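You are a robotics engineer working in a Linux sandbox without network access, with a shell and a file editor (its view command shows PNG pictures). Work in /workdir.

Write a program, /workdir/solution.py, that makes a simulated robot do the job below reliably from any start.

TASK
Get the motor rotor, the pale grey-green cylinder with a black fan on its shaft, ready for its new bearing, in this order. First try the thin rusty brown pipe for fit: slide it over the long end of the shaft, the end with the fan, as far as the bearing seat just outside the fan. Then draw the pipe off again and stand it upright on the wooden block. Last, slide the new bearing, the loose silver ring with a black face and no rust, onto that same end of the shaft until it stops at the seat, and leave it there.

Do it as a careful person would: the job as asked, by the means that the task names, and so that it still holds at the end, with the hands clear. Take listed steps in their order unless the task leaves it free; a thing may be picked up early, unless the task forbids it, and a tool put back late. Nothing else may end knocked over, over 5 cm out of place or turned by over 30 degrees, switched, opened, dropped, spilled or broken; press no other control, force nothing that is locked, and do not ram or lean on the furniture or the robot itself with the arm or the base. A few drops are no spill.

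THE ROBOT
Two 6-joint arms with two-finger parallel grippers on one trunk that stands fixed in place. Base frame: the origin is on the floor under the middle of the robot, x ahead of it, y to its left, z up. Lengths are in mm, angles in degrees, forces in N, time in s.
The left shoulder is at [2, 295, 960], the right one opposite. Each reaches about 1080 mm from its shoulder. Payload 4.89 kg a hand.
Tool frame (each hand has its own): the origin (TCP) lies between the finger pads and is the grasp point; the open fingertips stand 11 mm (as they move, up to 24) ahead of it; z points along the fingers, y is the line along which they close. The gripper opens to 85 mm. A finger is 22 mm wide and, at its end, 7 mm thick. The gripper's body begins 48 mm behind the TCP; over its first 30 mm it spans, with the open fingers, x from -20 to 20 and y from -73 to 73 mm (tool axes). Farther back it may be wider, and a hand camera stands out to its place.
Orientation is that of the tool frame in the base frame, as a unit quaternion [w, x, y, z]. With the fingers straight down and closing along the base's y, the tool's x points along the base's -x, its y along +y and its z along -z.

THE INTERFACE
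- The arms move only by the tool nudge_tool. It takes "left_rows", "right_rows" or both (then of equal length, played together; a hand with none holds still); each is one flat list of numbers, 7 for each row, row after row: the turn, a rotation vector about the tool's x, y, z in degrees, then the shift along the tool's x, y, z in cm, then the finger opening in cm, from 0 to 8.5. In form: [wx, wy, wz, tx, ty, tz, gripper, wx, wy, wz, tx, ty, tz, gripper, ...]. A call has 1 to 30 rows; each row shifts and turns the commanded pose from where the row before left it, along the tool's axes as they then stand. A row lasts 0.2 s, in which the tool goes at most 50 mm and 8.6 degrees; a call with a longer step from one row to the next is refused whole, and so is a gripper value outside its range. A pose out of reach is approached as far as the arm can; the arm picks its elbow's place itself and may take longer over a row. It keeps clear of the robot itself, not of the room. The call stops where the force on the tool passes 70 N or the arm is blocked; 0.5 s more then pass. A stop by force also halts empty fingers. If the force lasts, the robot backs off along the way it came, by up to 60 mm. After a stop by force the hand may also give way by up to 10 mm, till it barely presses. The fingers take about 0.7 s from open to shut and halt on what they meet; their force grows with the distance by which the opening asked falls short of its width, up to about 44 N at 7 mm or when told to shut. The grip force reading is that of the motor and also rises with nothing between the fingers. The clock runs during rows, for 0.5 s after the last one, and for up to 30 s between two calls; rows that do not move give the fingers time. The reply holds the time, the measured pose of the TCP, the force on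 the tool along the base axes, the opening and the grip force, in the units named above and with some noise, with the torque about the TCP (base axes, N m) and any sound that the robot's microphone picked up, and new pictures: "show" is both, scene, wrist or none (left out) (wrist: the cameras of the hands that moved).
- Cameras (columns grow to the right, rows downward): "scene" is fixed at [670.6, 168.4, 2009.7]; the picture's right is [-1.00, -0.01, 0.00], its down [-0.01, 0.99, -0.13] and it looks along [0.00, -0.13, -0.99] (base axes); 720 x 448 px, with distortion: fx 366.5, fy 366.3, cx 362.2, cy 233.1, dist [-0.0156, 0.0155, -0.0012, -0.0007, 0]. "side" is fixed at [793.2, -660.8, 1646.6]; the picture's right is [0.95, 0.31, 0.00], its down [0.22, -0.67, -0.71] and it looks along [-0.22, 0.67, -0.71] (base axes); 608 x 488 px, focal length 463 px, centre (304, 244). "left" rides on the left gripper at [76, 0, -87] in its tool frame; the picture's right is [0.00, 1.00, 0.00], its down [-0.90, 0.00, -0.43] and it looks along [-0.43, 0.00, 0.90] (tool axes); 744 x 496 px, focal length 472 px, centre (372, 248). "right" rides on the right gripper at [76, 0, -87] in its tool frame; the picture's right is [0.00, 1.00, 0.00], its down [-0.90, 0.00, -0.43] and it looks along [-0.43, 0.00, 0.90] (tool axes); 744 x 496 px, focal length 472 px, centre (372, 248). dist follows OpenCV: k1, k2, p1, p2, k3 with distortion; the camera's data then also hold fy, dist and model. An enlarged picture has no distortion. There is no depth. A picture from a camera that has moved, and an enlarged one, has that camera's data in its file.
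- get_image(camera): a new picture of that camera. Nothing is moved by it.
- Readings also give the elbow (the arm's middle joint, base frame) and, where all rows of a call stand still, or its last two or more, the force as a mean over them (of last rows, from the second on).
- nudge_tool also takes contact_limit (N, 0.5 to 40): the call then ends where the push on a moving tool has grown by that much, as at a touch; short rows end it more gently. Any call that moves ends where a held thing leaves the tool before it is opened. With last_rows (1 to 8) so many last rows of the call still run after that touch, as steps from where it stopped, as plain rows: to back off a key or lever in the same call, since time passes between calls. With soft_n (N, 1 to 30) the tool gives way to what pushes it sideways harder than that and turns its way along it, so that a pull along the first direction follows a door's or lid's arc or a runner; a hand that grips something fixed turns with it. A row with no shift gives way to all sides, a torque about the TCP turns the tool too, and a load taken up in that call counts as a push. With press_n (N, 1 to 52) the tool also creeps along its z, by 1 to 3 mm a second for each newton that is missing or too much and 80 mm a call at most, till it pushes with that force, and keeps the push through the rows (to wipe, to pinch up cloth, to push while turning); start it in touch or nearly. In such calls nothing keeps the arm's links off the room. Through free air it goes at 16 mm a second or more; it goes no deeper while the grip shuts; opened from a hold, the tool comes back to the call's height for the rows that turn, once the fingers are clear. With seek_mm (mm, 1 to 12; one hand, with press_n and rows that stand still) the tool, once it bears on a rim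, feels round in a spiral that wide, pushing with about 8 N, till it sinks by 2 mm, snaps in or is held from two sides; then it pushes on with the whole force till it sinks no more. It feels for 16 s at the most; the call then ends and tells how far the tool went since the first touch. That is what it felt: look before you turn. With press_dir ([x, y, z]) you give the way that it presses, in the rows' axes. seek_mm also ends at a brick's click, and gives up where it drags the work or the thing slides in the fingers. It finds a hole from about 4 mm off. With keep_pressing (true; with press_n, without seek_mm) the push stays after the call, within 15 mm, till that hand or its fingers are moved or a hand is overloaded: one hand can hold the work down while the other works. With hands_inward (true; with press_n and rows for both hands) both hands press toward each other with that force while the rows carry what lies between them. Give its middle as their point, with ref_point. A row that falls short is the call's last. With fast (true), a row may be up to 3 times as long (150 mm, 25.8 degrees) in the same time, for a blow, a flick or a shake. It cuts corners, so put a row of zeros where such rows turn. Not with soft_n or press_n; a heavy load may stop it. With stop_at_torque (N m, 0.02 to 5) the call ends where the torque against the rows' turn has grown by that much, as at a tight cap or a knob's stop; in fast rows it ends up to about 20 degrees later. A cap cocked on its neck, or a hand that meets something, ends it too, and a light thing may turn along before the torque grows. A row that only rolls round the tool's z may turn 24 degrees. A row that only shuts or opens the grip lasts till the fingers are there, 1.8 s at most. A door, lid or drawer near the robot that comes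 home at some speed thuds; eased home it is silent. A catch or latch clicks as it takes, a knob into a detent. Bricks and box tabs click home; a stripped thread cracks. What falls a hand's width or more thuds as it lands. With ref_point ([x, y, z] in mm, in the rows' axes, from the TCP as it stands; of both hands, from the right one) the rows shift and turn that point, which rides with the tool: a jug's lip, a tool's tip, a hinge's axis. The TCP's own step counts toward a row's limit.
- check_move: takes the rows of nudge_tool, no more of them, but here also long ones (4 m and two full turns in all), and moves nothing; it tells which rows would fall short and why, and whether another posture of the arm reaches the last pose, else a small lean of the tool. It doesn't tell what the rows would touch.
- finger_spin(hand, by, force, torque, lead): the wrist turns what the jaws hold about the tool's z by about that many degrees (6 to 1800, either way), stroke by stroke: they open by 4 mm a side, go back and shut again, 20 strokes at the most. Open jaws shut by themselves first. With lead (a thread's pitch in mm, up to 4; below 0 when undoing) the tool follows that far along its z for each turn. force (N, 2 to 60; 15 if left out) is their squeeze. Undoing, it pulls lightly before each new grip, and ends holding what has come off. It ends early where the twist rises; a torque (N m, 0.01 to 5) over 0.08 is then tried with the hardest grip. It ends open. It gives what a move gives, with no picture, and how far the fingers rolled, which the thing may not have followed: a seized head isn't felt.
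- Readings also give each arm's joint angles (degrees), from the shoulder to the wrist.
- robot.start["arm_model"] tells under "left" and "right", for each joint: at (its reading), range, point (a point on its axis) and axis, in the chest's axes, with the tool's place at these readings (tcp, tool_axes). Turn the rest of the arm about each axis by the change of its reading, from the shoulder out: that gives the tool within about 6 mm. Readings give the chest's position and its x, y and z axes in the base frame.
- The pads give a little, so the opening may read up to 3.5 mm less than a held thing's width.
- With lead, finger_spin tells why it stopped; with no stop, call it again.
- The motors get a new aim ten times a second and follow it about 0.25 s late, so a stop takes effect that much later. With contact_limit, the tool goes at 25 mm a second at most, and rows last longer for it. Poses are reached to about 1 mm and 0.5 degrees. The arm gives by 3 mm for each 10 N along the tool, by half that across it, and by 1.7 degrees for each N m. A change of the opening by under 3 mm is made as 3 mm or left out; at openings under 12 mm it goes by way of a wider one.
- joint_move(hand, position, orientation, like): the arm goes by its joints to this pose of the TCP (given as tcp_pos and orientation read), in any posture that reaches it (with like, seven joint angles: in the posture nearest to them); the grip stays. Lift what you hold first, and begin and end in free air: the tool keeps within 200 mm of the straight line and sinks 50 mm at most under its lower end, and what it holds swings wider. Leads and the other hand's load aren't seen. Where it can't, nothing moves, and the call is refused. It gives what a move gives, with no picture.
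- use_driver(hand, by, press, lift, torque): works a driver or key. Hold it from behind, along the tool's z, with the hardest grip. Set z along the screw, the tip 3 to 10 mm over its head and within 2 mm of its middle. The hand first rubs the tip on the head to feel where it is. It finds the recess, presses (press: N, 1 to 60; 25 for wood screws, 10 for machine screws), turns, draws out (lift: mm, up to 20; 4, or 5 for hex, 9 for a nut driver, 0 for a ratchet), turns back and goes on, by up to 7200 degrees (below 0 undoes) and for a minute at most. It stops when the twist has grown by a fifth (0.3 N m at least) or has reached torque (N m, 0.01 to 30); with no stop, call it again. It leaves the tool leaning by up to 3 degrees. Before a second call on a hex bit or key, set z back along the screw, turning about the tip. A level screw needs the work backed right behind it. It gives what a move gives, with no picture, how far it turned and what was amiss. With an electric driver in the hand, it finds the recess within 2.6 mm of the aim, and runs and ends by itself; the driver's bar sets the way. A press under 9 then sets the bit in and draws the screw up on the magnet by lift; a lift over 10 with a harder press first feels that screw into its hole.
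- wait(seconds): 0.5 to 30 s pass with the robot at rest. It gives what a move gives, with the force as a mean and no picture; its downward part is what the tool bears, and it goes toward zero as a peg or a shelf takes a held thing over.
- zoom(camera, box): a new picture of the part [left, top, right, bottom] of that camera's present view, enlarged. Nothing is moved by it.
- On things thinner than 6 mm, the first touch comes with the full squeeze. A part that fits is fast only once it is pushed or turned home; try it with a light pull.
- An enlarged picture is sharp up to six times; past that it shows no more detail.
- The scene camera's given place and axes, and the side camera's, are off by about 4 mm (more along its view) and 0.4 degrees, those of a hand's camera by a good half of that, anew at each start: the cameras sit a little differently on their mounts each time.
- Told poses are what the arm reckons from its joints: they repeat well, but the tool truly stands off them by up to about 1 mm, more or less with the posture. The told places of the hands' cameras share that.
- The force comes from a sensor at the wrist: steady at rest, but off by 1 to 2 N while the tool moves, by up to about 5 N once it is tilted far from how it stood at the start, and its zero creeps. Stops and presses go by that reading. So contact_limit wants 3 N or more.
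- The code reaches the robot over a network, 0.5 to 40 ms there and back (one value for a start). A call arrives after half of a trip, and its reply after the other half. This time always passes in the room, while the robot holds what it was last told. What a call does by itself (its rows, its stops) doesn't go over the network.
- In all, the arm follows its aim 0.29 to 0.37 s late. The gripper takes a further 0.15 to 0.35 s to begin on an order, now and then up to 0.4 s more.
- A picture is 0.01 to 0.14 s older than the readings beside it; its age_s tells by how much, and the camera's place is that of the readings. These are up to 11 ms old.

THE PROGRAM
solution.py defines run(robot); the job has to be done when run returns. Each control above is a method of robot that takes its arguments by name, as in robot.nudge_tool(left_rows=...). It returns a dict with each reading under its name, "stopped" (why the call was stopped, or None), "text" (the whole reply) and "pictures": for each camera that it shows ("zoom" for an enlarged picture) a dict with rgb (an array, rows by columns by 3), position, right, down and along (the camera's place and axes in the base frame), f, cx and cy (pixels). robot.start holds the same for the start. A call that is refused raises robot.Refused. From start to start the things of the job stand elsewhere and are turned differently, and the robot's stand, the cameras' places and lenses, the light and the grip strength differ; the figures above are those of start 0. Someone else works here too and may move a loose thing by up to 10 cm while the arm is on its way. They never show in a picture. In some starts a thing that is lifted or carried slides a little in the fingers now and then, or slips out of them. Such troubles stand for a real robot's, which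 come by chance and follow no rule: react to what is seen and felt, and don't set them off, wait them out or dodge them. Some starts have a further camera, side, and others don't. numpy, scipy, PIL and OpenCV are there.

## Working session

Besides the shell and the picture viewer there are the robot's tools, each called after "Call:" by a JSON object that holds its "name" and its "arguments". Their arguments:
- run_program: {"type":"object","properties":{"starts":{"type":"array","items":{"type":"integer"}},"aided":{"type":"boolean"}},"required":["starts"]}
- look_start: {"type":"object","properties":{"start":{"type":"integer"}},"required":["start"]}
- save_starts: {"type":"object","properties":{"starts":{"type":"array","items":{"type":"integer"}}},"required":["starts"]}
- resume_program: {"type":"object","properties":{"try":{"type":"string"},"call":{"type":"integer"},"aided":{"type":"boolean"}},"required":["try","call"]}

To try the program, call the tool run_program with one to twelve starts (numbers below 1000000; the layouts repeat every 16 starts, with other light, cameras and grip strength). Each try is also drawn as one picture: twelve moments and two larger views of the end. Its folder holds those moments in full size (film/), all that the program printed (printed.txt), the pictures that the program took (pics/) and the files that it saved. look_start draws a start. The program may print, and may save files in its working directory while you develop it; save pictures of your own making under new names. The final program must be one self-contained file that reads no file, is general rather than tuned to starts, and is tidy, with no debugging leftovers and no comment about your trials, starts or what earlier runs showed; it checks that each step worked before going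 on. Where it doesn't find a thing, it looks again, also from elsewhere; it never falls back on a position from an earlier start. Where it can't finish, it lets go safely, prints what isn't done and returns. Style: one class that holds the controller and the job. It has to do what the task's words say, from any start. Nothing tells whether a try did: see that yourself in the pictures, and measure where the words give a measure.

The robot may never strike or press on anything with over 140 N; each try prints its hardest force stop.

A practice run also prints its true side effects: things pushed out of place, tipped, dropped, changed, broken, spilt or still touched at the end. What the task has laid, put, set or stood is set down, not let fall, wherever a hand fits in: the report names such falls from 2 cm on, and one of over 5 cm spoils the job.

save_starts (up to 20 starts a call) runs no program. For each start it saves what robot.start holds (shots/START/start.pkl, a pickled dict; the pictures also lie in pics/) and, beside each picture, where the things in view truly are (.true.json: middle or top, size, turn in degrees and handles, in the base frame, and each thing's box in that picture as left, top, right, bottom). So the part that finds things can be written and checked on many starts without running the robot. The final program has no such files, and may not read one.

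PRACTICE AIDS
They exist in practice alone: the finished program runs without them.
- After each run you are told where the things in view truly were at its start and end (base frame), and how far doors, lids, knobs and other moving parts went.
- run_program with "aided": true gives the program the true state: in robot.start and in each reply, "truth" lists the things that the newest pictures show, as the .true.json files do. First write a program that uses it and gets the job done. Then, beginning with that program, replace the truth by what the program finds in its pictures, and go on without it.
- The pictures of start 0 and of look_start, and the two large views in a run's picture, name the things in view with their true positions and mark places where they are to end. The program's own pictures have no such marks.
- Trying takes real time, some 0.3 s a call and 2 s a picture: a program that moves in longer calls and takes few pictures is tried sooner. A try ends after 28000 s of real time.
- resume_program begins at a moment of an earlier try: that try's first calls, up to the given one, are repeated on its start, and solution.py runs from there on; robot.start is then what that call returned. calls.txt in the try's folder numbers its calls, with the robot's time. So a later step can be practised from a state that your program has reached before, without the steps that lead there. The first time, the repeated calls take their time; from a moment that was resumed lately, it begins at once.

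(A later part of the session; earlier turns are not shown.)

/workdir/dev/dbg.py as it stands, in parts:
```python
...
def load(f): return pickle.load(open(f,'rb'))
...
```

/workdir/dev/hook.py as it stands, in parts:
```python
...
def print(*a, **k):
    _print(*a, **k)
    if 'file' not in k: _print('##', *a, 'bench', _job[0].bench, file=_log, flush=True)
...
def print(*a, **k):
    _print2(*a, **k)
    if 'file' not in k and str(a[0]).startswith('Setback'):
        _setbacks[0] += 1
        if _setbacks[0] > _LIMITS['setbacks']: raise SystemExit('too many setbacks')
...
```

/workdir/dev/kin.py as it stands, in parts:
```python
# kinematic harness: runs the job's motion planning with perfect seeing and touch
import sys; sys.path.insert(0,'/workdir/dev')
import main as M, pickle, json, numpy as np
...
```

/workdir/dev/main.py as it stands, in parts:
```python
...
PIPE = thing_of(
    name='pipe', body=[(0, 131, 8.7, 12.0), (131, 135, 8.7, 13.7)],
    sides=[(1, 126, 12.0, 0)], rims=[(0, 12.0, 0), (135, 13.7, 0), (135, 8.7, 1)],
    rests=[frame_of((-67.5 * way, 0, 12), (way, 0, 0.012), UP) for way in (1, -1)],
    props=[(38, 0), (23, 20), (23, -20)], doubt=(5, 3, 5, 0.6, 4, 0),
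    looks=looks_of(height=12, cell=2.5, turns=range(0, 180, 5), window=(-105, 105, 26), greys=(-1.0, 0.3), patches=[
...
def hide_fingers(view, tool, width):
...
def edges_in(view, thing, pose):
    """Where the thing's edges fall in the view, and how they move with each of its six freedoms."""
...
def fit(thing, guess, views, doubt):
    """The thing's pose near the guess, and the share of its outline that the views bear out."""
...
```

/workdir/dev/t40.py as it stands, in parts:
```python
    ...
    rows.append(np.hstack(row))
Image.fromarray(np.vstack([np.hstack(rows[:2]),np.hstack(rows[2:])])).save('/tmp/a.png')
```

```bash
cd /workdir/dev; cat > t48.py <<'E'
import sys,pickle; sys.path.insert(0,'/workdir/dev')
import main as M
from main import *
from dbg import load, show, grid
np.set_printoptions(precision=2,suppress=True)
ims=[]
for k in (106,153):
    d=load(f'/workdir/runs/032_start318/fit{k:03d}.pkl'); v=d['views'][0]
    if isinstance(v,dict): v=SimpleNamespace(**{**v,'rgb':cv2.imdecode(v['rgb'],1).astype(np.float32),'hidden':cv2.imdecode(v['hidden'],0)})
    u=SimpleNamespace(**{**vars(v),'hidden':v.hidden*0}); hide_fingers(u,d['tool'],d['width'])
    p,s=fit(PIPE,d['guess'],[u],PIPE.doubt); print(k,'guess',d['guess'][:3,3],d['guess'][:3,2],'masked',d['support'],'unmasked',s,p[:3,3])
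    im=v.rgb.astype(np.uint8).copy(); im[v.hidden>0]=im[v.hidden>0]*0.7+np.array([0,0,70])
    for q in edges_in(v,PIPE,d['pose']).pixels: cv2.circle(im,tuple(int(x) for x in q.round()),1,(0,255,0),-1)
    ims.append(im[:,150:600])
cv2.imwrite('/tmp/a.png',np.hstack(ims)[...,::-1])
E
OMP_NUM_THREADS=1 python3 t48.py; grep -B14 "fit106" ../runs/032_start318/log.txt | cut -c1-170
```

```text
106 guess [ 811.5  -218.8   871.49] [ 0.6  -0.8   0.07] masked 0.46153846153846156 unmasked 0.46153846153846156 [ 812.85 -219.36  869.1 ]
153 guess [ 811.72 -217.94  870.02] [ 0.59 -0.8   0.08] masked 0.5325443786982249 unmasked 0.5325443786982249 [ 813.82 -220.11  866.91]
  fit093 pipe recognise<find<pick s=0.33 at [ 742.3 -319.4  913.8] z [-0.033, 0.768, -0.64] moved [ 2.51 -2.57  1.77 20.47  1.91]
  fit094 pipe recognise<find<pick s=0.17 at [ 746.  -193.8  869.9] z [-0.009, -0.95, 0.311] moved [ 1.19 -0.86  0.09  2.55 -0.51]
  fit095 pipe recognise<find<pick s=0.16 at [ 742.1 -330.1  869.1] z [-0.025, 0.949, 0.316] moved [ 2.69 -0.86 -2.15  2.28  1.44]
  fit096 pipe recognise<find<pick s=0.09 at [ 745.8 -203.9  915.1] z [-0.012, -0.94, -0.341] moved [ 0.99 -0.89  2.76  0.62 -0.7 ]
  fit097 pipe recognise<find<pick s=0.81 at [ 811.6 -218.7  871.2] z [0.601, -0.796, 0.069] moved [-1.58  0.33  0.92 -4.05 -0.63]
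  fit098 pipe recognise<find<pick s=0.33 at [ 841.3 -173.9  920.2] z [-0.147, -0.986, 0.075] moved [ 1.2   0.45 -0.43  5.15 -7.79]
  fit099 pipe recognise<find<pick s=0.30 at [ 840.7 -176.3  921.7] z [-0.152, -0.984, 0.094] moved [ 0.61  1.49 -9.78  4.01 -8.12]
  fit100 pipe recognise<find<pick s=0.26 at [ 837.5 -197.3  922.7] z [-0.13, -0.965, 0.228] moved [-2.3  -0.91 -0.9  -3.76 -6.78]
  fit101 pipe recognise<find<pick s=0.22 at [ 838.4 -215.4  925.7] z [0.076, -0.992, 0.1] moved [-1.21 -0.97  5.47  3.82  5.03]
  fit102 pipe recognise<find<pick s=0.22 at [ 838.7 -224.8  927. ] z [-0.011, -0.969, 0.245] moved [-0.83 -1.32  2.97 -4.63  0.07]
  fit103 pipe recognise<find<pick s=0.48 at [ 897.9 -322.2  870.6] z [-0.644, 0.765, 0.009] moved [-0.56 -0.45 -0.08  0.05  0.11]
  fit104 pipe recognise<find<pick s=0.70 at [ 811.  -218.6  872. ] z [0.631, -0.776, 0.013] moved [-0.02  0.07  0.02 -0.02  0.04]
  fit105 pipe recognise<find<pick s=0.74 at [ 811.5 -218.8  871.5] z [0.602, -0.796, 0.069] moved [0.01 0.27 0.08 0.04 0.03]
 443.6 r travel<grasp<pick n=14 at [857.4, -310.9, 945.4] F=[-1.0, -0.4, -0.1] w=37.9 q=[-10, 49, 50, 88, 62, -144] 
  fit106 pipe confirm<grasp<pick s=0.46 at [ 812.8 -219.4  869.1] z [0.617, -0.784, 0.065] moved [ 0.06 -2.57  1.09  0.5   1.01]
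```

View /tmp/a.png

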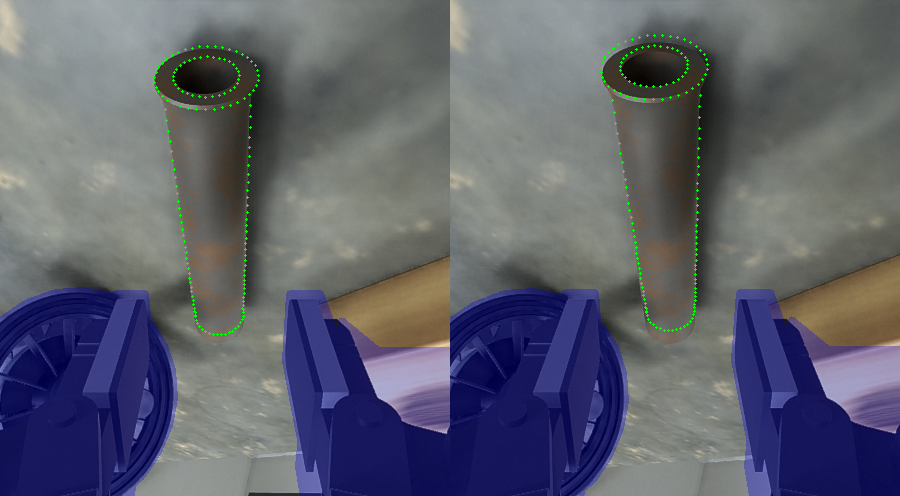

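```bash
cd /workdir/dev; cat > t49.py <<'E'
import glob,pickle,numpy as np,sys,re
sys.path.insert(0,'/workdir/dev'); import main
from dbg import load
for run in sorted(glob.glob('/workdir/runs/0[123]*_start*')):
    if int(run.split('/')[-1][:3])<15: continue
    try: L=open(run+'/log.txt').read().split('\n')
    except OSError: continue
    groups=[];cur=[]
    for l in L:
        m=re.match(r'  fit(\d+) (pipe|bearing) recognise',l)
        if m: cur.append(int(m.group(1)))
        elif cur: groups.append(cur); cur=[]
    for g in groups:
        z=[]
        for k in g[::-1][:6]:
            try: d=load(f'{run}/fit{k:03d}.pkl')
            except Exception: break
            if round(float(d['doubt'][0]),2) not in (2.0,1.2,1.6,0.6) : break
            z.append(d)
        rest=[d for d in z if d['doubt'][3]<0.5]; loose=[d for d in z if d['doubt'][3]>=0.5]
        if rest and loose:
            a=max(rest,key=lambda d:d['support']); b=max(loose,key=lambda d:d['support'])
            if b['support']>a['support'] and b['support']>0.55:
                ang=np.degrees(np.arccos(min(1,abs(a['pose'][:3,2]@b['pose'][:3,2]))))
                if ang>2: print(run[-13:],g[-1],b['name'],'rest %.2f loose %.2f  +%.2f'%(a['support'],b['support'],b['support']-a['support']),'angle %.0f'%ang,'z %.0f'%(b['pose'][2,3]-860),'axis z %.2f'%b['pose'][2,2])
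E
OMP_NUM_THREADS=1 timeout 570 python3 t49.py | sort -t+ -k2 | awk '{print}' | tail -60
```

```text
s/021_start34 105 bearing rest 0.82 loose 0.83  +0.01 angle 2 z -2 axis z 1.00
s/019_start22 310 bearing rest 0.83 loose 0.83  +0.01 angle 2 z -3 axis z 1.00
s/019_start22 342 bearing rest 0.78 loose 0.79  +0.01 angle 2 z -3 axis z 1.00
ns/025_start0 75 pipe rest 0.81 loose 0.82  +0.01 angle 2 z 10 axis z 0.05
s/019_start25 164 pipe rest 0.71 loose 0.72  +0.01 angle 3 z 14 axis z 0.07
/027_start206 35 pipe rest 0.64 loose 0.65  +0.01 angle 3 z 15 axis z 0.07
s/028_start13 90 pipe rest 0.69 loose 0.70  +0.01 angle 4 z 12 axis z 0.07
/032_start318 152 pipe rest 0.74 loose 0.76  +0.01 angle 5 z 10 axis z 0.08
/027_start206 29 pipe rest 0.62 loose 0.64  +0.02 angle 4 z 12 axis z 0.08
ns/018_start4 135 pipe rest 0.74 loose 0.78  +0.04 angle 3 z 10 axis z 0.06
/032_start318 105 pipe rest 0.70 loose 0.74  +0.04 angle 4 z 11 axis z 0.07
s/028_start13 84 pipe rest 0.66 loose 0.70  +0.04 angle 4 z 13 axis z 0.07
ns/017_start1 188 pipe rest 0.54 loose 0.59  +0.05 angle 3 z 8 axis z 0.04
s/028_start13 78 pipe rest 0.69 loose 0.74  +0.05 angle 4 z 12 axis z 0.07
s/018_start10 168 pipe rest 0.70 loose 0.76  +0.06 angle 3 z 11 axis z 0.06
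ns/017_start5 216 pipe rest 0.67 loose 0.75  +0.08 angle 4 z 12 axis z 0.05
ns/018_start4 152 pipe rest 0.70 loose 0.79  +0.09 angle 4 z 10 axis z 0.07
ns/017_start5 254 pipe rest 0.62 loose 0.72  +0.11 angle 4 z 11 axis z 0.07
s/019_start30 114 pipe rest 0.68 loose 0.82  +0.15 angle 4 z 10 axis z 0.07
ns/017_start1 210 pipe rest 0.47 loose 0.63  +0.16 angle 5 z 6 axis z -0.07
ns/017_start8 156 pipe rest 0.37 loose 0.60  +0.24 angle 28 z 16 axis z 0.41
s/019_start21 164 pipe rest 0.44 loose 0.80  +0.36 angle 5 z 10 axis z 0.06
```

```bash
cd /workdir; ls; ls dev; ls runs | tail -40; wc -l dev/main.py dev/main_v9.py; diff dev/main_v9.py dev/main.py
```

```text
__pycache__
dev
pics
runs
shots
solution.py
start0
base.py
calib.py
chk.py
dbg.py
droptest.py
e1.py
e2.py
e3.py
e4.py
e40.py
e41.py
e42.py
e43.py
e44.py
e45.py
e46.py
e5.py
edlib.py
geo.py
holds.py
hook.py
inject.py
kin.py
lg.sh
main.py
main_v1.py
main_v2.py
main_v3.py
main_v4.py
main_v5.py
main_v6.py
main_v7.py
main_v8.py
main_v9.py
mk.sh
mkres.py
mont.py
seat.py
sf.py
slips.py
t10.py
t11.py
t12.py
t13.py
t14.py
t15.py
t16.py
t17.py
t18.py
t19.py
t20.py
t21.py
t22.py
t23.py
t24.py
t25.py
t26.py
t27.py
t28.py
t29.py
t30.py
t31.py
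t32.py
t33.py
t34.py
t35.py
t36.py
t37.py
t38.py
t39.py
t40.py
t41.py
t42.py
t43.py
t44.py
t45.py
t46.py
t47.py
t48.py
t49.py
t6.py
t7.py
t8.py
t9.py
vis.py
wedge.py
024_start208
024_start209
024_start210
024_start211
024_start212
024_start213
024_start215
024_start216
025_start0
025_start2
027_start206
028_start0
028_start10
028_start13
028_start5
029_start300
029_start301
029_start302
029_start303
029_start304
029_start305
029_start306
029_start307
029_start308
029_start309
029_start310
029_start311
030_start312
030_start313
030_start314
030_start315
030_start316
030_start317
030_start318
030_start319
030_start320
030_start321
030_start322
030_start323
032_start318
  1296 dev/main.py
  1279 dev/main_v9.py
  2575 total
930,934c930,955
<     def drags_from(self, point):
<         """Shifts along the bench, short ones and those toward the rotor's near side first."""
<         aim = self.beside_rotor(-130)[:3, 3]
<         drags = [length * heading[:3, 0] for length in (25, 50, 80, 110) for heading in rolled(np.eye(4), 30)]
<         return sorted(drags, key=lambda drag: norm(drag) + 0.7 * norm(point + drag - aim))
---
>     def drags_for(self, part, place):
>         """Shifts on the bench that the part has room for, short ones and those toward the rotor's near side first."""
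>         balls, aim = balls_of(part, place), self.beside_rotor(-130)[:3, 3] - middle_of(part, place)
>         least = min(self.gap(balls, [part]), 2) - 1
>         headings = rolled(step_of(turn=(0, 0, np.degrees(np.arctan2(place[1, 2], place[0, 2])))), 30)
>         drags = [length * heading[:3, 0] for length in (25, 50, 80, 110, 140) for heading in headings]
>         drags.sort(key=lambda drag: norm(drag) + 0.7 * norm(drag - aim))
>         return [drag for drag in drags
>                 if all(self.gap(balls + (*shift, 0), [part]) > least for shift in np.linspace(0, drag, 12))]
> 
>     def pinch_for(self, place, hands):
>         """A grasp anywhere on the pipe and a drag with it, or None.
> 
>         The drag ends where the pipe can be lifted; failing that, chance picks a short one or none.
>         """
>         pinches = [self.grasp_for(PIPE, place, hands, [grip], rise=0) for grip in PIPE.grips + PIPE.pinches]
>         plans = [None]
>         for next_grip, drag in product(PIPE.grips, self.drags_for(PIPE, place)):
>             way = [pose_of(shift + 3 * UP) for shift in np.linspace(0, drag, 6)]
>             for hand, grip, pose in filter(None, pinches):
>                 if all(self.strain(hand, shift @ pose @ inv(grip), PIPE) < np.inf for shift in way):
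>                     plans.append(((hand, grip, pose), drag))
>                     if self.grasp_for(PIPE, pose_of(drag) @ place, hands, [next_grip]):
>                         return plans[-1]
>                     break
>         return plans[self.random.integers(min(len(plans), 5))]
937,939c958,960
<         """Pinch the pipe wherever the fingers fit and drag it to where it can be lifted; returns whether they fit."""
<         pinch = self.grasp_for(PIPE, self.places['pipe'], hands, PIPE.grips + PIPE.pinches, rise=0)
<         if pinch is None:
---
>         """Pinch the pipe and drag it along the bench; returns whether it came."""
>         plan = self.pinch_for(self.places['pipe'], hands)
>         if plan is None:
940a962
>         pinch, drag = plan
942,948c964,966
<         tool = self.tool()
<         for grip, drag in product(PIPE.grips, self.drags_from(tool[:3, 3])):
<             way = [pose_of(drag * share + 3 * UP) @ tool for share in (0.4, 0.7, 1.0)]
<             if (all(self.strain(self.hand, pose) < np.inf for pose in way)
<                     and self.grasp_for(PIPE, pose_of(drag) @ tool @ self.held, hands, [grip])):
<                 self.feel(pose_of(drag) @ tool, 4.0, 6.0)
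<                 break
---
>         start = self.tool()
>         self.feel(pose_of(drag) @ start, 4.0, 6.0)
>         came = norm((self.tool() - start)[:3, 3]) > 8
950c968
<         return True
---
>         return came
976,979c994,996
<         middle, axis, balls = middle_of(BEARING, place), place[:3, 2], balls_of(BEARING, place)
<         on_edge, least = abs(axis[2]) < 0.7, min(self.gap(balls, []), 2) - 1
<         drags = [drag for drag in self.drags_from(middle) if (not on_edge or abs(unit(drag) @ axis) > 0.8)
<                  and all(self.gap(balls + (*shift, 0), []) > least for shift in np.linspace(0, drag, 12))]
---
>         middle, axis = middle_of(BEARING, place), place[:3, 2]
>         on_edge = abs(axis[2]) < 0.7
>         drags = [drag for drag in self.drags_for(BEARING, place) if not on_edge or abs(unit(drag) @ axis) > 0.8]
```

```bash
cd /workdir; sed -n 1,440p dev/main.py
```

```text
"""Get a motor rotor ready for its new bearing.

The right hand tries the pipe on the shaft, stands it on the block and slides the bearing up to its seat.
The left hand passes the bearing across where it lies beyond the right hand's reach.
Things are spotted by their colours, placed by fitting their outlines to the hand cameras' pictures,
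and brought home by touch. A part that slips or is moved is looked for and taken again.
Lengths are in mm, angles in degrees, and poses are 4 x 4 matrices.
"""
from itertools import product
from types import SimpleNamespace

import cv2
import numpy as np
from numpy.linalg import inv, norm
from scipy.spatial.distance import cdist
from scipy.spatial.transform import Rotation

UP = np.array([0.0, 0.0, 1.0])


# Poses

def unit(vector):
    return np.asarray(vector, float) / norm(vector)


def pose_of(origin, axes=np.eye(3)):
    pose = np.eye(4)
    pose[:3, :3], pose[:3, 3] = axes, origin
    return pose


def step_of(shift=(0, 0, 0), turn=(0, 0, 0)):
    return pose_of(shift, Rotation.from_rotvec(turn, degrees=True).as_matrix())


def frame_of(origin, z, y):
    z = unit(z)
    x = unit(np.cross(y, z))
    return pose_of(origin, np.column_stack([x, np.cross(z, x), z]))


def carry(pose, points):
    return np.asarray(points, float) @ pose[:3, :3].T + pose[:3, 3]


def raised(pose, height):
    return pose_of(height * UP) @ pose


def backed(tool, distance):
    return tool @ pose_of([0, 0, -distance])


def rolled(pose, step=15):
    """The pose turned about its own z axis, all the way round."""
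    return [pose @ step_of(turn=(0, 0, angle)) for angle in np.arange(0, 360, step)]


def difference(start, end):
    """The shift and the turn from one pose to another, in the axes of the first."""
    step = inv(start) @ end
    return step[:3, 3], Rotation.from_matrix(step[:3, :3]).as_rotvec(degrees=True)


def line(start, end, stride):
    shift, turn = difference(start, end)
    count = int(max(norm(shift) / stride, norm(turn) / 8.0)) + 1
    return [start @ step_of(shift * k / count, turn * k / count) for k in range(1, count + 1)]


def corners(xs, ys, zs):
    return np.array([[x, y, z] for x in xs for y in ys for z in zs], float)


# The things of the job, each in a frame of its own with z along its axis.
#   body: the tubes it is made of (from z, to z, bore's radius, radius), round a core of this half length and width
#   sides, rims, lines: the edges that show, each with the way the brightness steps outward (0: either)
#   rough: how far its edges may seem off, being bevelled or worn
#   rests: the poses it may lie in, from a frame on the bench whose x runs along the thing
#   props: how far the block may lift and pitch that frame
#   looks: its colours from above, as patches (from x, to x, half width, colour) within a window;
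#          what lies outside its range of greys, or is too yellow for it, counts as mere ground
#   doubt: how far a first guess of its pose may be off, along and about its own axes
#   grips: its poses in the tool frame when held, its y pointing to the hand; the first one is fit for the shaft
#   pinches: further grips, good only for dragging it
#   twins: its poses that cannot be told apart
#   play: how far it may have slid in the fingers between two looks
#   perch: how high over the shaft's axis it is held so that the camera sees both

def thing_of(body=(), core=(0, 0), sides=(), rims=(), lines=(), rough=0.12, props=(), **more):
    return SimpleNamespace(body=body, core=core, sides=sides, rims=rims, lines=lines, rough=rough, props=props, **more)


def looks_of(greys=(-np.inf, np.inf), yellow=0.17, **more):
    return SimpleNamespace(greys=greys, yellow=yellow, **more)


def end_for_end(length):
    return np.eye(4), step_of((0, 0, length), (0, 180, 0))


def grip_of(tilt, station, depth):
    """The fingers are tilted so far from the thing's axis and point at this station of it, so deep ahead."""
    c, s = np.cos(np.radians(tilt)), np.sin(np.radians(tilt))
    return frame_of((0, 0, depth), (s, 0, -c), (-c, 0, -s)) @ pose_of((0, 0, -station))


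ROTOR = thing_of(
    name='rotor',
    body=[(-233, -205, 0, 6.0), (-205, -180.5, 0, 11.0), (-180.5, -65, 0, 34.0), (-65, -31, 0, 12.0),
          (-52, -37, 43, 54.0), (-37, -31.5, 43, 55.0), (-31, -12, 0, 10.7), (-12, 0, 0, 8.5), (0, 4.5, 0, 8.7),
          (4.5, 31, 0, 7.4), (31, 46.6, 0, 5.0)],
    sides=[(-172, -80, 34.1, -1), (-36.5, -32, 54.9, 0), (-29, -13.5, 10.8, 0), (-11, -0.5, 8.55, 0), (1, 4, 8.7, 0),
           (5.5, 29.5, 7.45, 0), (35, 45.5, 5.2, 0)],
    rims=[(-180.5, 33.8, -1), (-69.6, 33.9, 0), (-36.8, 54.9, 0), (-31.2, 54.9, 1), (-12, 8.5, -1), (0.1, 8.6, 0),
          (4.5, 7.55, 0), (46.6, 4.85, 0)],
    rests=[step_of((-100, 0, 0), (0, 0, angle)) @ frame_of((100, 0, 62), (0.9866, 0, 0.1633), UP)
           for angle in range(-12, 13, 6)], doubt=(7, 3, 8, 0.3, 3.5, 0),
    looks=looks_of(height=50, cell=4.0, turns=range(0, 360, 8), window=(-215, 55, 68), patches=[
        (-184, -72, 34, (0.75, -0.05, 0.0)), (-58, -28, 54, (-1.2, 0.0, -0.1)), (-15, 35, 8, (0.3, 0.0, 0.0))]))
PIPE = thing_of(
    name='pipe', body=[(0, 131, 8.7, 12.0), (131, 135, 8.7, 13.7)],
    sides=[(1, 126, 12.0, 0)], rims=[(0, 12.0, 0), (135, 13.7, 0), (135, 8.7, 1)],
    rests=[frame_of((-67.5 * way, 0, 12), (way, 0, 0.012), UP) for way in (1, -1)],
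    props=[(38, 0), (23, 20), (23, -20)], doubt=(5, 3, 5, 0.6, 4, 0),
    looks=looks_of(height=12, cell=2.5, turns=range(0, 180, 5), window=(-105, 105, 26), greys=(-1.0, 0.3), patches=[
        (-105, 105, 12, (0.15, -0.08, -0.05)), (-67.5, 67.5, 12, (-0.3, 0.15, 0.1))]),
    grips=[grip_of(60, 65.7, 19.6) @ end for end in end_for_end(135)],
    pinches=[grip_of(tilt, station, depth) @ end for tilt, depth in ((75, 17.3), (90, 21.5))
             for station in (70, 95, 115, 130) for end in end_for_end(135)],
    twins=[np.eye(4)], width=24.0, play=(0.5, 2, 2, 2, 0.3, 0), perch=-12.0)
BEARING = thing_of(
    name='bearing', rough=0.22, body=[(0, 12, 8.5, 19.9)],
    sides=[(1, 11, 20.0, 0)], rims=[(11.8, 19.55, 0), (11.8, 17.1, 1), (11.8, 11.6, -1), (11.8, 8.65, 1)],
    rests=[np.eye(4)], props=[(38, 0)], doubt=(3, 3, 2.5, 0.5, 0.5, 0),
    looks=looks_of(height=12, cell=1.25, turns=(0,), window=(0, 0, 26), patches=[
        (0, 0, 20, (0.5, 0.0, 0.0)), (0, 0, 16.6, (-0.5, 0.0, 0.0)),
        (0, 0, 11.6, (0.6, 0.0, 0.0)), (0, 0, 8.5, (-0.4, 0.0, 0.0))]),
    grips=[grip_of(38, 19.3, 9.0)], twins=end_for_end(12), width=40.0, play=(0.5, 2, 1.5, 0, 0, 0), perch=38.0)
BEARING_ON_EDGE = thing_of(
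    body=BEARING.body, rests=[frame_of((0, -6 * way, 20), (0, way, 0), UP) for way in (1, -1)],
    doubt=(3, 2, 4, 1, 10, 0),
    looks=looks_of(height=33, cell=2.0, turns=range(0, 180, 15), window=(-34, 34, 24), greys=(-0.2, np.inf), patches=[
        (-18, 18, 6, (0.6, 0.0, -0.05))]))
BLOCK = thing_of(
    name='block', body=[(-38, 0, 0, 0)], core=(50, 45),
    lines=[edge for s in (-1, 1) for edge in (((-45, 44.3 * s, 0), (45, 44.3 * s, 0), (0, s, 0), -1),
                                              ((49.3 * s, -40, 0), (49.3 * s, 40, 0), (s, 0, 0), -1))],
    rests=[step_of((0, 0, 38), (0, 0, angle)) for angle in (0, 90)], doubt=(6, 6, 3, 0.2, 0.2, 5),
    looks=looks_of(height=38, cell=4.0, turns=range(0, 180, 8), window=(-68, 68, 63), yellow=np.inf, patches=[
        (-50, 50, 45, (0.7, 0.2, 0.3))]))
THINGS = (ROTOR, PIPE, BEARING, BLOCK)

# Stations along the shaft, going outward: the shoulder behind the seat, the seat's edge, the step up from the thread,
# the tip, and free air.
SHOULDER, SEAT, STEP, TIP, CLEAR = -12.0, 0.0, 32.0, 46.6, 60.0
SHAFT_END = corners((-14, 14), (-14, 14), (-30, TIP))


def gap_to(thing, pose, points):
    """The distance of each point from the thing's body."""
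    local = carry(inv(pose), points)
    z0, z1, _, radius = np.array(thing.body).T[..., None]
    across = norm(np.maximum(np.abs(local[:, :2]) - thing.core, 0), axis=1) - radius
    along = np.maximum(z0 - local[:, 2], local[:, 2] - z1)
    return np.hypot(np.maximum(across, 0), np.maximum(along, 0)).min(0)


def balls_of(thing, pose):
    """Rows of centre and radius that fill the thing's body."""
    return np.array([(*carry(pose, (0, 0, z)), radius) for z0, z1, _, radius in thing.body
                     for z in np.arange(z0 + 2, z1, 15)])


def extent_of(thing):
    return np.vstack([corners(*np.outer(np.add(thing.core, radius), (-1, 1)), (z0, z1))
                      for z0, z1, _, radius in thing.body])


def middle_of(thing, pose):
    return carry(pose, (0, 0, (thing.body[0][0] + thing.body[-1][1]) / 2))


# The robot

CAMERA = frame_of((75.7, 0.0, -86.4), (-0.4305, 0, 0.9026), (-0.9026, 0, -0.4305))
DOWNWARD = frame_of((0, 0, 0), -UP, (0, 1, 0))
PARK = {'left': pose_of((420, 480, 1240)) @ DOWNWARD, 'right': pose_of((420, -480, 1240)) @ DOWNWARD}
REACH = (450, 1080, -650, 650)  # from x, to x, from y, to y
WIDE_OPEN, ASTRIDE, LEEWAY = 85.0, 28.0, 14.0  # finger openings, and how much wider they are than a part
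OPEN_FINGERS = thing_of(lines=[edge for s in (-1, 1) for edge in (
    ((-10.4, 42.45 * s, -12), (-10.4, 42.45 * s, 5), (-1, 0, 0), 1),
    ((-6, 42.45 * s, 11.2), (6, 42.45 * s, 11.2), (0, 0, 1), 1),
    ((10.5, 49.7 * s, -24), (10.5, 49.7 * s, 6), (0, s, 0), 0),
    ((10.5, 44.5 * s, -25.2), (10.5, 48.7 * s, -25.2), (0, 0, -1), 0),
    ((9.5, 44 * s, 10.5), (9.5, 48.7 * s, 10.5), (1, 0, 1), 1))])


def hands_for(point):
    return ['left', 'right'] if point[1] > 170 else ['right', 'left']


def fingertip(width):
    """How far the fingertips stand ahead of the TCP at this opening."""
    return -32.0 + np.sqrt(57.0 ** 2 - (width / 2 - 5.0) ** 2)


def fingertips(width):
    return corners((-11, 11), (-width / 2 - 7, width / 2 + 7), (fingertip(width),))


def touching(point, tool):
    """The tool pose shifted so that the lowest corner of the shut fingers is at the point."""
    tips = carry(tool, fingertips(0))
    return pose_of(point - tips[tips[:, 2].argmin()]) @ tool


def hand_balls(width, tool):
    """Rows of centre and radius that cover the hand and its camera."""
    balls = [(*corner, 0) for corner in fingertips(width)]
    for s in (-1, 1):
        balls += [(0, s * (width / 2 + 4), fingertip(width) - 14, 12.5), (0, s * (width / 2 + 13), -15, 16),
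                  (0, s * (width / 2 + 18), -42, 20), (0, 35 * s, -65, 25), (-52, 15 * s, -88, 22)]
    balls += [(0, 0, -z, 45) for z in (90, 130, 170, 210)] + [(50, 0, -108, 20), (80, 0, -98, 25)]
    return np.c_[carry(tool, np.array(balls)[:, :3]), np.array(balls)[:, 3]]


def arm_of(start, hand):
    model, chest = start['arm_model'][hand], np.array(start['chest position'])
    moving = norm(model['axis'], axis=1) > 0.5
    limits = np.array(model['range'])[moving] + [8, -8]
    limits[2, 0], limits[4] = 20, (20, 160)  # away from the stretched elbow and the flat wrist
    return SimpleNamespace(
        moving=moving, at=np.array(model['at'])[moving], limits=limits,
        points=np.array(model['point'])[moving] + chest, axes=[unit(axis) for axis in np.array(model['axis'])[moving]],
        tool=frame_of(model['tcp'] + chest, model['tool_axes'][2], model['tool_axes'][1]))


def forward(arm, joints):
    """The tool's pose, and the place and axis of every joint, at these joint angles."""
    pose, points, axes = np.eye(4), [], []
    for point, axis, angle in zip(arm.points, arm.axes, np.radians(joints - arm.at)):
        points.append(carry(pose, point))
        axes.append(pose[:3, :3] @ axis)
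        turn = cv2.Rodrigues(axis * angle)[0]
        pose = pose @ pose_of(point - turn @ point, turn)
    return pose @ arm.tool, np.array(points), np.array(axes)


def inverse(arm, tool, joints, slack=0.0):
    """Joint angles, sought from the given ones, that reach the pose with ease, or None."""
    limits = arm.limits + [-slack, slack]
    for _ in range(60):
        pose, points, axes = forward(arm, joints)
        turn = Rotation.from_matrix(tool[:3, :3] @ pose[:3, :3].T).as_rotvec()
        error = np.r_[(tool - pose)[:3, 3] / 300, turn]
        if norm(error) < 1e-4:
            return joints if abs(joints[5]) < limits[5, 1] else None
        slope = np.vstack([np.cross(axes, pose[:3, 3] - points).T / 300, axes.T])
        change = np.degrees(slope.T @ np.linalg.solve(slope @ slope.T + 1e-3 * np.eye(6), error))
        joints = joints + change * min(1.0, 20.0 / np.abs(change).max())
        joints = np.r_[np.clip(joints[:5], *limits[:5].T), (joints[5] + 180) % 360 - 180]
    return None


# Pictures

def view_of(picture, mount=np.eye(4)):
    axes = Rotation.from_matrix(np.column_stack([picture[key] for key in ('right', 'down', 'along')])).as_matrix()
    dist = picture.get('dist')
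    return SimpleNamespace(
        pose=pose_of(picture['position'], axes) @ mount, rgb=np.asarray(picture['rgb'], np.float32),
        focal=np.array([picture['f'], picture.get('fy') or picture['f']]),
        centre=np.array([picture['cx'], picture['cy']]) - 0.5,
        dist=np.zeros(5) if dist is None else np.asarray(dist, float),
        hidden=np.zeros(picture['rgb'].shape[:2], np.uint8))


def project(view, points):
    local = carry(inv(view.pose), points)
    x, y = np.moveaxis(np.clip(local[..., :2] / np.maximum(local[..., 2:], 1.0), -2.5, 2.5), -1, 0)
    k1, k2, p1, p2, k3 = view.dist
    r2 = np.minimum(x * x + y * y, 2.0)
    gain = 1 + r2 * (k1 + r2 * (k2 + r2 * k3))
    bent = np.stack([x * gain + 2 * p1 * x * y + p2 * (r2 + 2 * x * x),
                     y * gain + 2 * p2 * x * y + p1 * (r2 + 2 * y * y)], -1)
    return bent * view.focal + view.centre


def sample(image, pixels):
    return cv2.remap(image, np.ascontiguousarray(pixels, np.float32), None, cv2.INTER_LINEAR)


def visible(view, pixels, margin=4):
    rows, columns = view.hidden.shape
    u, v = np.moveaxis(np.round(pixels).astype(int), -1, 0)
    inside = (u >= margin) & (u < columns - margin) & (v >= margin) & (v < rows - margin)
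    return inside & (view.hidden[np.clip(v, 0, rows - 1), np.clip(u, 0, columns - 1)] == 0)


def hide(view, points):
    """Mark the convex hull of the points as hiding what lies behind it."""
    hull = cv2.convexHull(project(view, points).astype(np.int32))
    cv2.fillConvexPoly(view.hidden, hull, 1)
    cv2.polylines(view.hidden, [hull], True, 1, 6)


def hide_fingers(view, tool, width):
    tip, half = fingertip(width), width / 2
    for s in (-1, 1):
        hide(view, carry(tool, corners((-11, 11), (s * half, s * (half + 8)), (tip - 45, tip))))
        hide(view, carry(tool, np.vstack([corners((-8, 8), (s * (half + 12),), (tip - 8,)),
                                          corners((-14, 14), (s * (half + 3), s * (half + 20)), (tip - 40,))])))
        hide(view, carry(tool, corners((-14, 18), (s * (half - 1), s * (half + 45)), (tip - 75, tip - 33))))


def without(view, thing, pose):
    """A copy of the view in which the thing at this pose hides what lies behind it."""
    view = SimpleNamespace(**{**vars(view), 'hidden': view.hidden.copy()})
    angles = np.linspace(0, 2 * np.pi, 24)
    for z0, z1, _, radius in thing.body:
        hide(view, carry(pose, [(radius * np.cos(a), radius * np.sin(a), z) for a in angles for z in (z0, z1)]))
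    return view


def outline(thing, eye):
    """The edge points seen from the eye: rows of place, tangent, outward direction and brightness step."""
    rows = []
    heading, distance = np.arctan2(eye[1], eye[0]), np.hypot(eye[0], eye[1])
    for z0, z1, radius, sign in thing.sides:
        for side in (-1, 1) if distance > 1.2 * radius else ():
            angle = heading + side * np.arccos(radius / distance)
            c, s = np.cos(angle), np.sin(angle)
            rows += [[radius * c, radius * s, z, 0, 0, 1, c, s, 0, sign]
                     for z in np.linspace(z0, z1, int(3 * np.sqrt(z1 - z0)))]
    for z, radius, sign in thing.rims:
        angles = np.linspace(0, 2 * np.pi, int(11 * np.sqrt(radius)), endpoint=False)
        rows += [[radius * c, radius * s, z, -s, c, 0, c, s, 0, sign] for c, s in zip(np.cos(angles), np.sin(angles))]
    if rows:
        places = np.array(rows)[:, :3]
        rays = (eye - places) / norm(eye - places, axis=1, keepdims=True)
        path = places[:, None] + rays[:, None] * np.geomspace(1.0, 250.0, 60)[:, None]
        across, along = np.hypot(path[..., 0], path[..., 1]), path[..., 2]
        blocked = np.any([(along > z0) & (along < z1) & (across < radius - 0.35) & (across >= bore)
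                          for z0, z1, bore, radius in thing.body], axis=(0, 2))
        rows = [row for row, behind in zip(rows, blocked) if not behind]
    for start, end, outward, sign in thing.lines:
        rows += [[*place, *unit(np.subtract(end, start)), *outward, sign] for place in np.linspace(start, end, 20)]
    return np.reshape(rows, (-1, 10))


def edges_in(view, thing, pose):
    """Where the thing's edges fall in the view, and how they move with each of its six freedoms."""
    rows = outline(thing, carry(inv(pose), view.pose[:3, 3]))
    rows = rows[visible(view, project(view, carry(pose, rows[:, :3])))]
    places = carry(pose, rows[:, :3])
    pixels = project(view, places)
    tangent, outward = (project(view, carry(pose, rows[:, :3] + 0.1 * rows[:, k:k + 3])) - pixels for k in (3, 6))
    normal = tangent[:, ::-1] * [1, -1] / (norm(tangent, axis=1, keepdims=True) + 1e-9)
    normal *= np.where((normal * outward).sum(1, keepdims=True) < 0, -1, 1)
    slope = np.stack([project(view, carry(pose @ step_of(d[:3], d[3:]), rows[:, :3])) - pixels
                      for d in 0.01 * np.eye(6)], -1) / 0.01
    noise = np.hypot(0.5, thing.rough * view.focal[0] / norm(places - view.pose[:3, 3], axis=1))
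    return SimpleNamespace(pixels=pixels, normal=normal, slope=slope, sign=rows[:, 9], noise=noise)


def edge_field(view, blur):
    """For each pixel, the direction of its edge without and with the sign of the step."""
    image = cv2.GaussianBlur(np.log(view.rgb + 20), (0, 0), blur)
    gx, gy = (cv2.Sobel(image, cv2.CV_32F, *order) * (blur / 8) for order in ((1, 0), (0, 1)))
    power = (gx * gx + gy * gy).mean(2) + 0.06 ** 2
    return np.dstack([(gx * gx - gy * gy).mean(2) / power, 2 * (gx * gy).mean(2) / power,
                      gx.mean(2) / np.sqrt(power), gy.mean(2) / np.sqrt(power)])


def search(thing, pose, views, doubt):
    """The pose within the doubt whose outline lies best on the views' edges, by a narrowing random search."""
    random = np.random.default_rng(0)
    mean, cover = np.zeros(6), np.diag(doubt ** 2)
    for _ in range(8):
        trials = random.multivariate_normal(np.zeros(6), cover, 1500)
        score, count = np.zeros(len(trials)), 0
        for view in views:
            edges = edges_in(view, thing, pose @ step_of(mean[:3], mean[3:]))
            if len(edges.pixels) < 5:
                continue
            pixels = edges.pixels + np.einsum('nij,tj->tni', edges.slope, trials, optimize=True)
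            blur = np.clip(0.22 * np.median(pixels.std(0)), 1.0, 6.0)
            (nx, ny), sign = edges.normal.T, edges.sign
            weights = np.column_stack([(sign == 0) * (nx * nx - ny * ny), (sign == 0) * 2 * nx * ny,
                                       sign * nx, sign * ny])
            score += sample(edge_field(view, blur), pixels).reshape(len(trials), -1) @ weights.ravel()
            count += len(nx)
        score -= 0.003 * max(count, 1) * (((mean + trials) / (doubt + 1e-3)) ** 2).sum(1)
        best = trials[np.argsort(-score)[:30]]
        mean, cover = mean + best[:5].mean(0), np.cov(best.T) + 0.05 * cover
    return pose @ step_of(mean[:3], mean[3:])


def edge_offsets(view, edges, reach):
    """How far off each edge point the nearest edge of the picture lies, and its contrast."""
    across = np.arange(-12, 12.5, 0.5)
    normal, sign = edges.normal[:, None], edges.sign[:, None]
    rungs = edges.pixels[:, None] + across[:, None] * normal
    profile = np.mean([sample(view.rgb, rungs + along * normal[..., ::-1] * [1, -1]) for along in range(-2, 3)], 0)
    profile = cv2.GaussianBlur(profile, (9, 1), 1.5)
    rise = np.gradient(profile, 0.5, axis=1)
    strength = np.where(sign == 0, np.sqrt((rise ** 2).mean(2)), sign * rise.mean(2))
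    contrast = np.maximum(strength, 0) / (profile.mean(2) + 20)
    contrast = contrast / (contrast + 0.04)
    contrast *= (strength >= np.roll(strength, 1, 1)) & (strength > np.roll(strength, -1, 1))
    merit = contrast * np.exp(-0.5 * (across / reach[:, None]) ** 2)
    at, index = merit[:, 1:-1].argmax(1) + 1, np.arange(len(merit))
    before, top, after = (strength[index, at + k] for k in (-1, 0, 1))
    offset = across[at] + np.clip(0.25 * (after - before) / np.maximum(2 * top - before - after, 1e-6), -0.5, 0.5)
    return offset, contrast[index, at]


def fit(thing, guess, views, doubt):
    """The thing's pose near the guess, and the share of its outline that the views bear out."""
    doubt = np.asarray(doubt, float)
    pose = search(thing, guess, views, doubt)
    stiffness = 1 / (doubt + 1e-3) ** 2
    for width in (3.0, 2.2, 1.6, 1.2, 1.0, 1.0):
        matrix, pull, matched = np.diag(stiffness), -stiffness * np.concatenate(difference(guess, pose)), []
        for view in views:
            edges = edges_in(view, thing, pose)
            if len(edges.pixels) < 5:
                continue
            offset, contrast = edge_offsets(view, edges, 1.5 * width * edges.noise)
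            weight = 0.2 * (contrast / edges.noise / (1 + (offset / (width * edges.noise)) ** 2)) ** 2
            slope = np.einsum('ni,nij->nj', edges.normal, edges.slope)
            matrix += slope.T @ (weight[:, None] * slope)
            pull += slope.T @ (weight * offset)
            matched += list((contrast > 0.3) & (np.abs(offset) < 1.5 * edges.noise))
        step = np.linalg.solve(matrix, pull)
        pose = pose @ step_of(step[:3], step[3:])
    return pose, sum(matched) / (len(matched) + 10)
```

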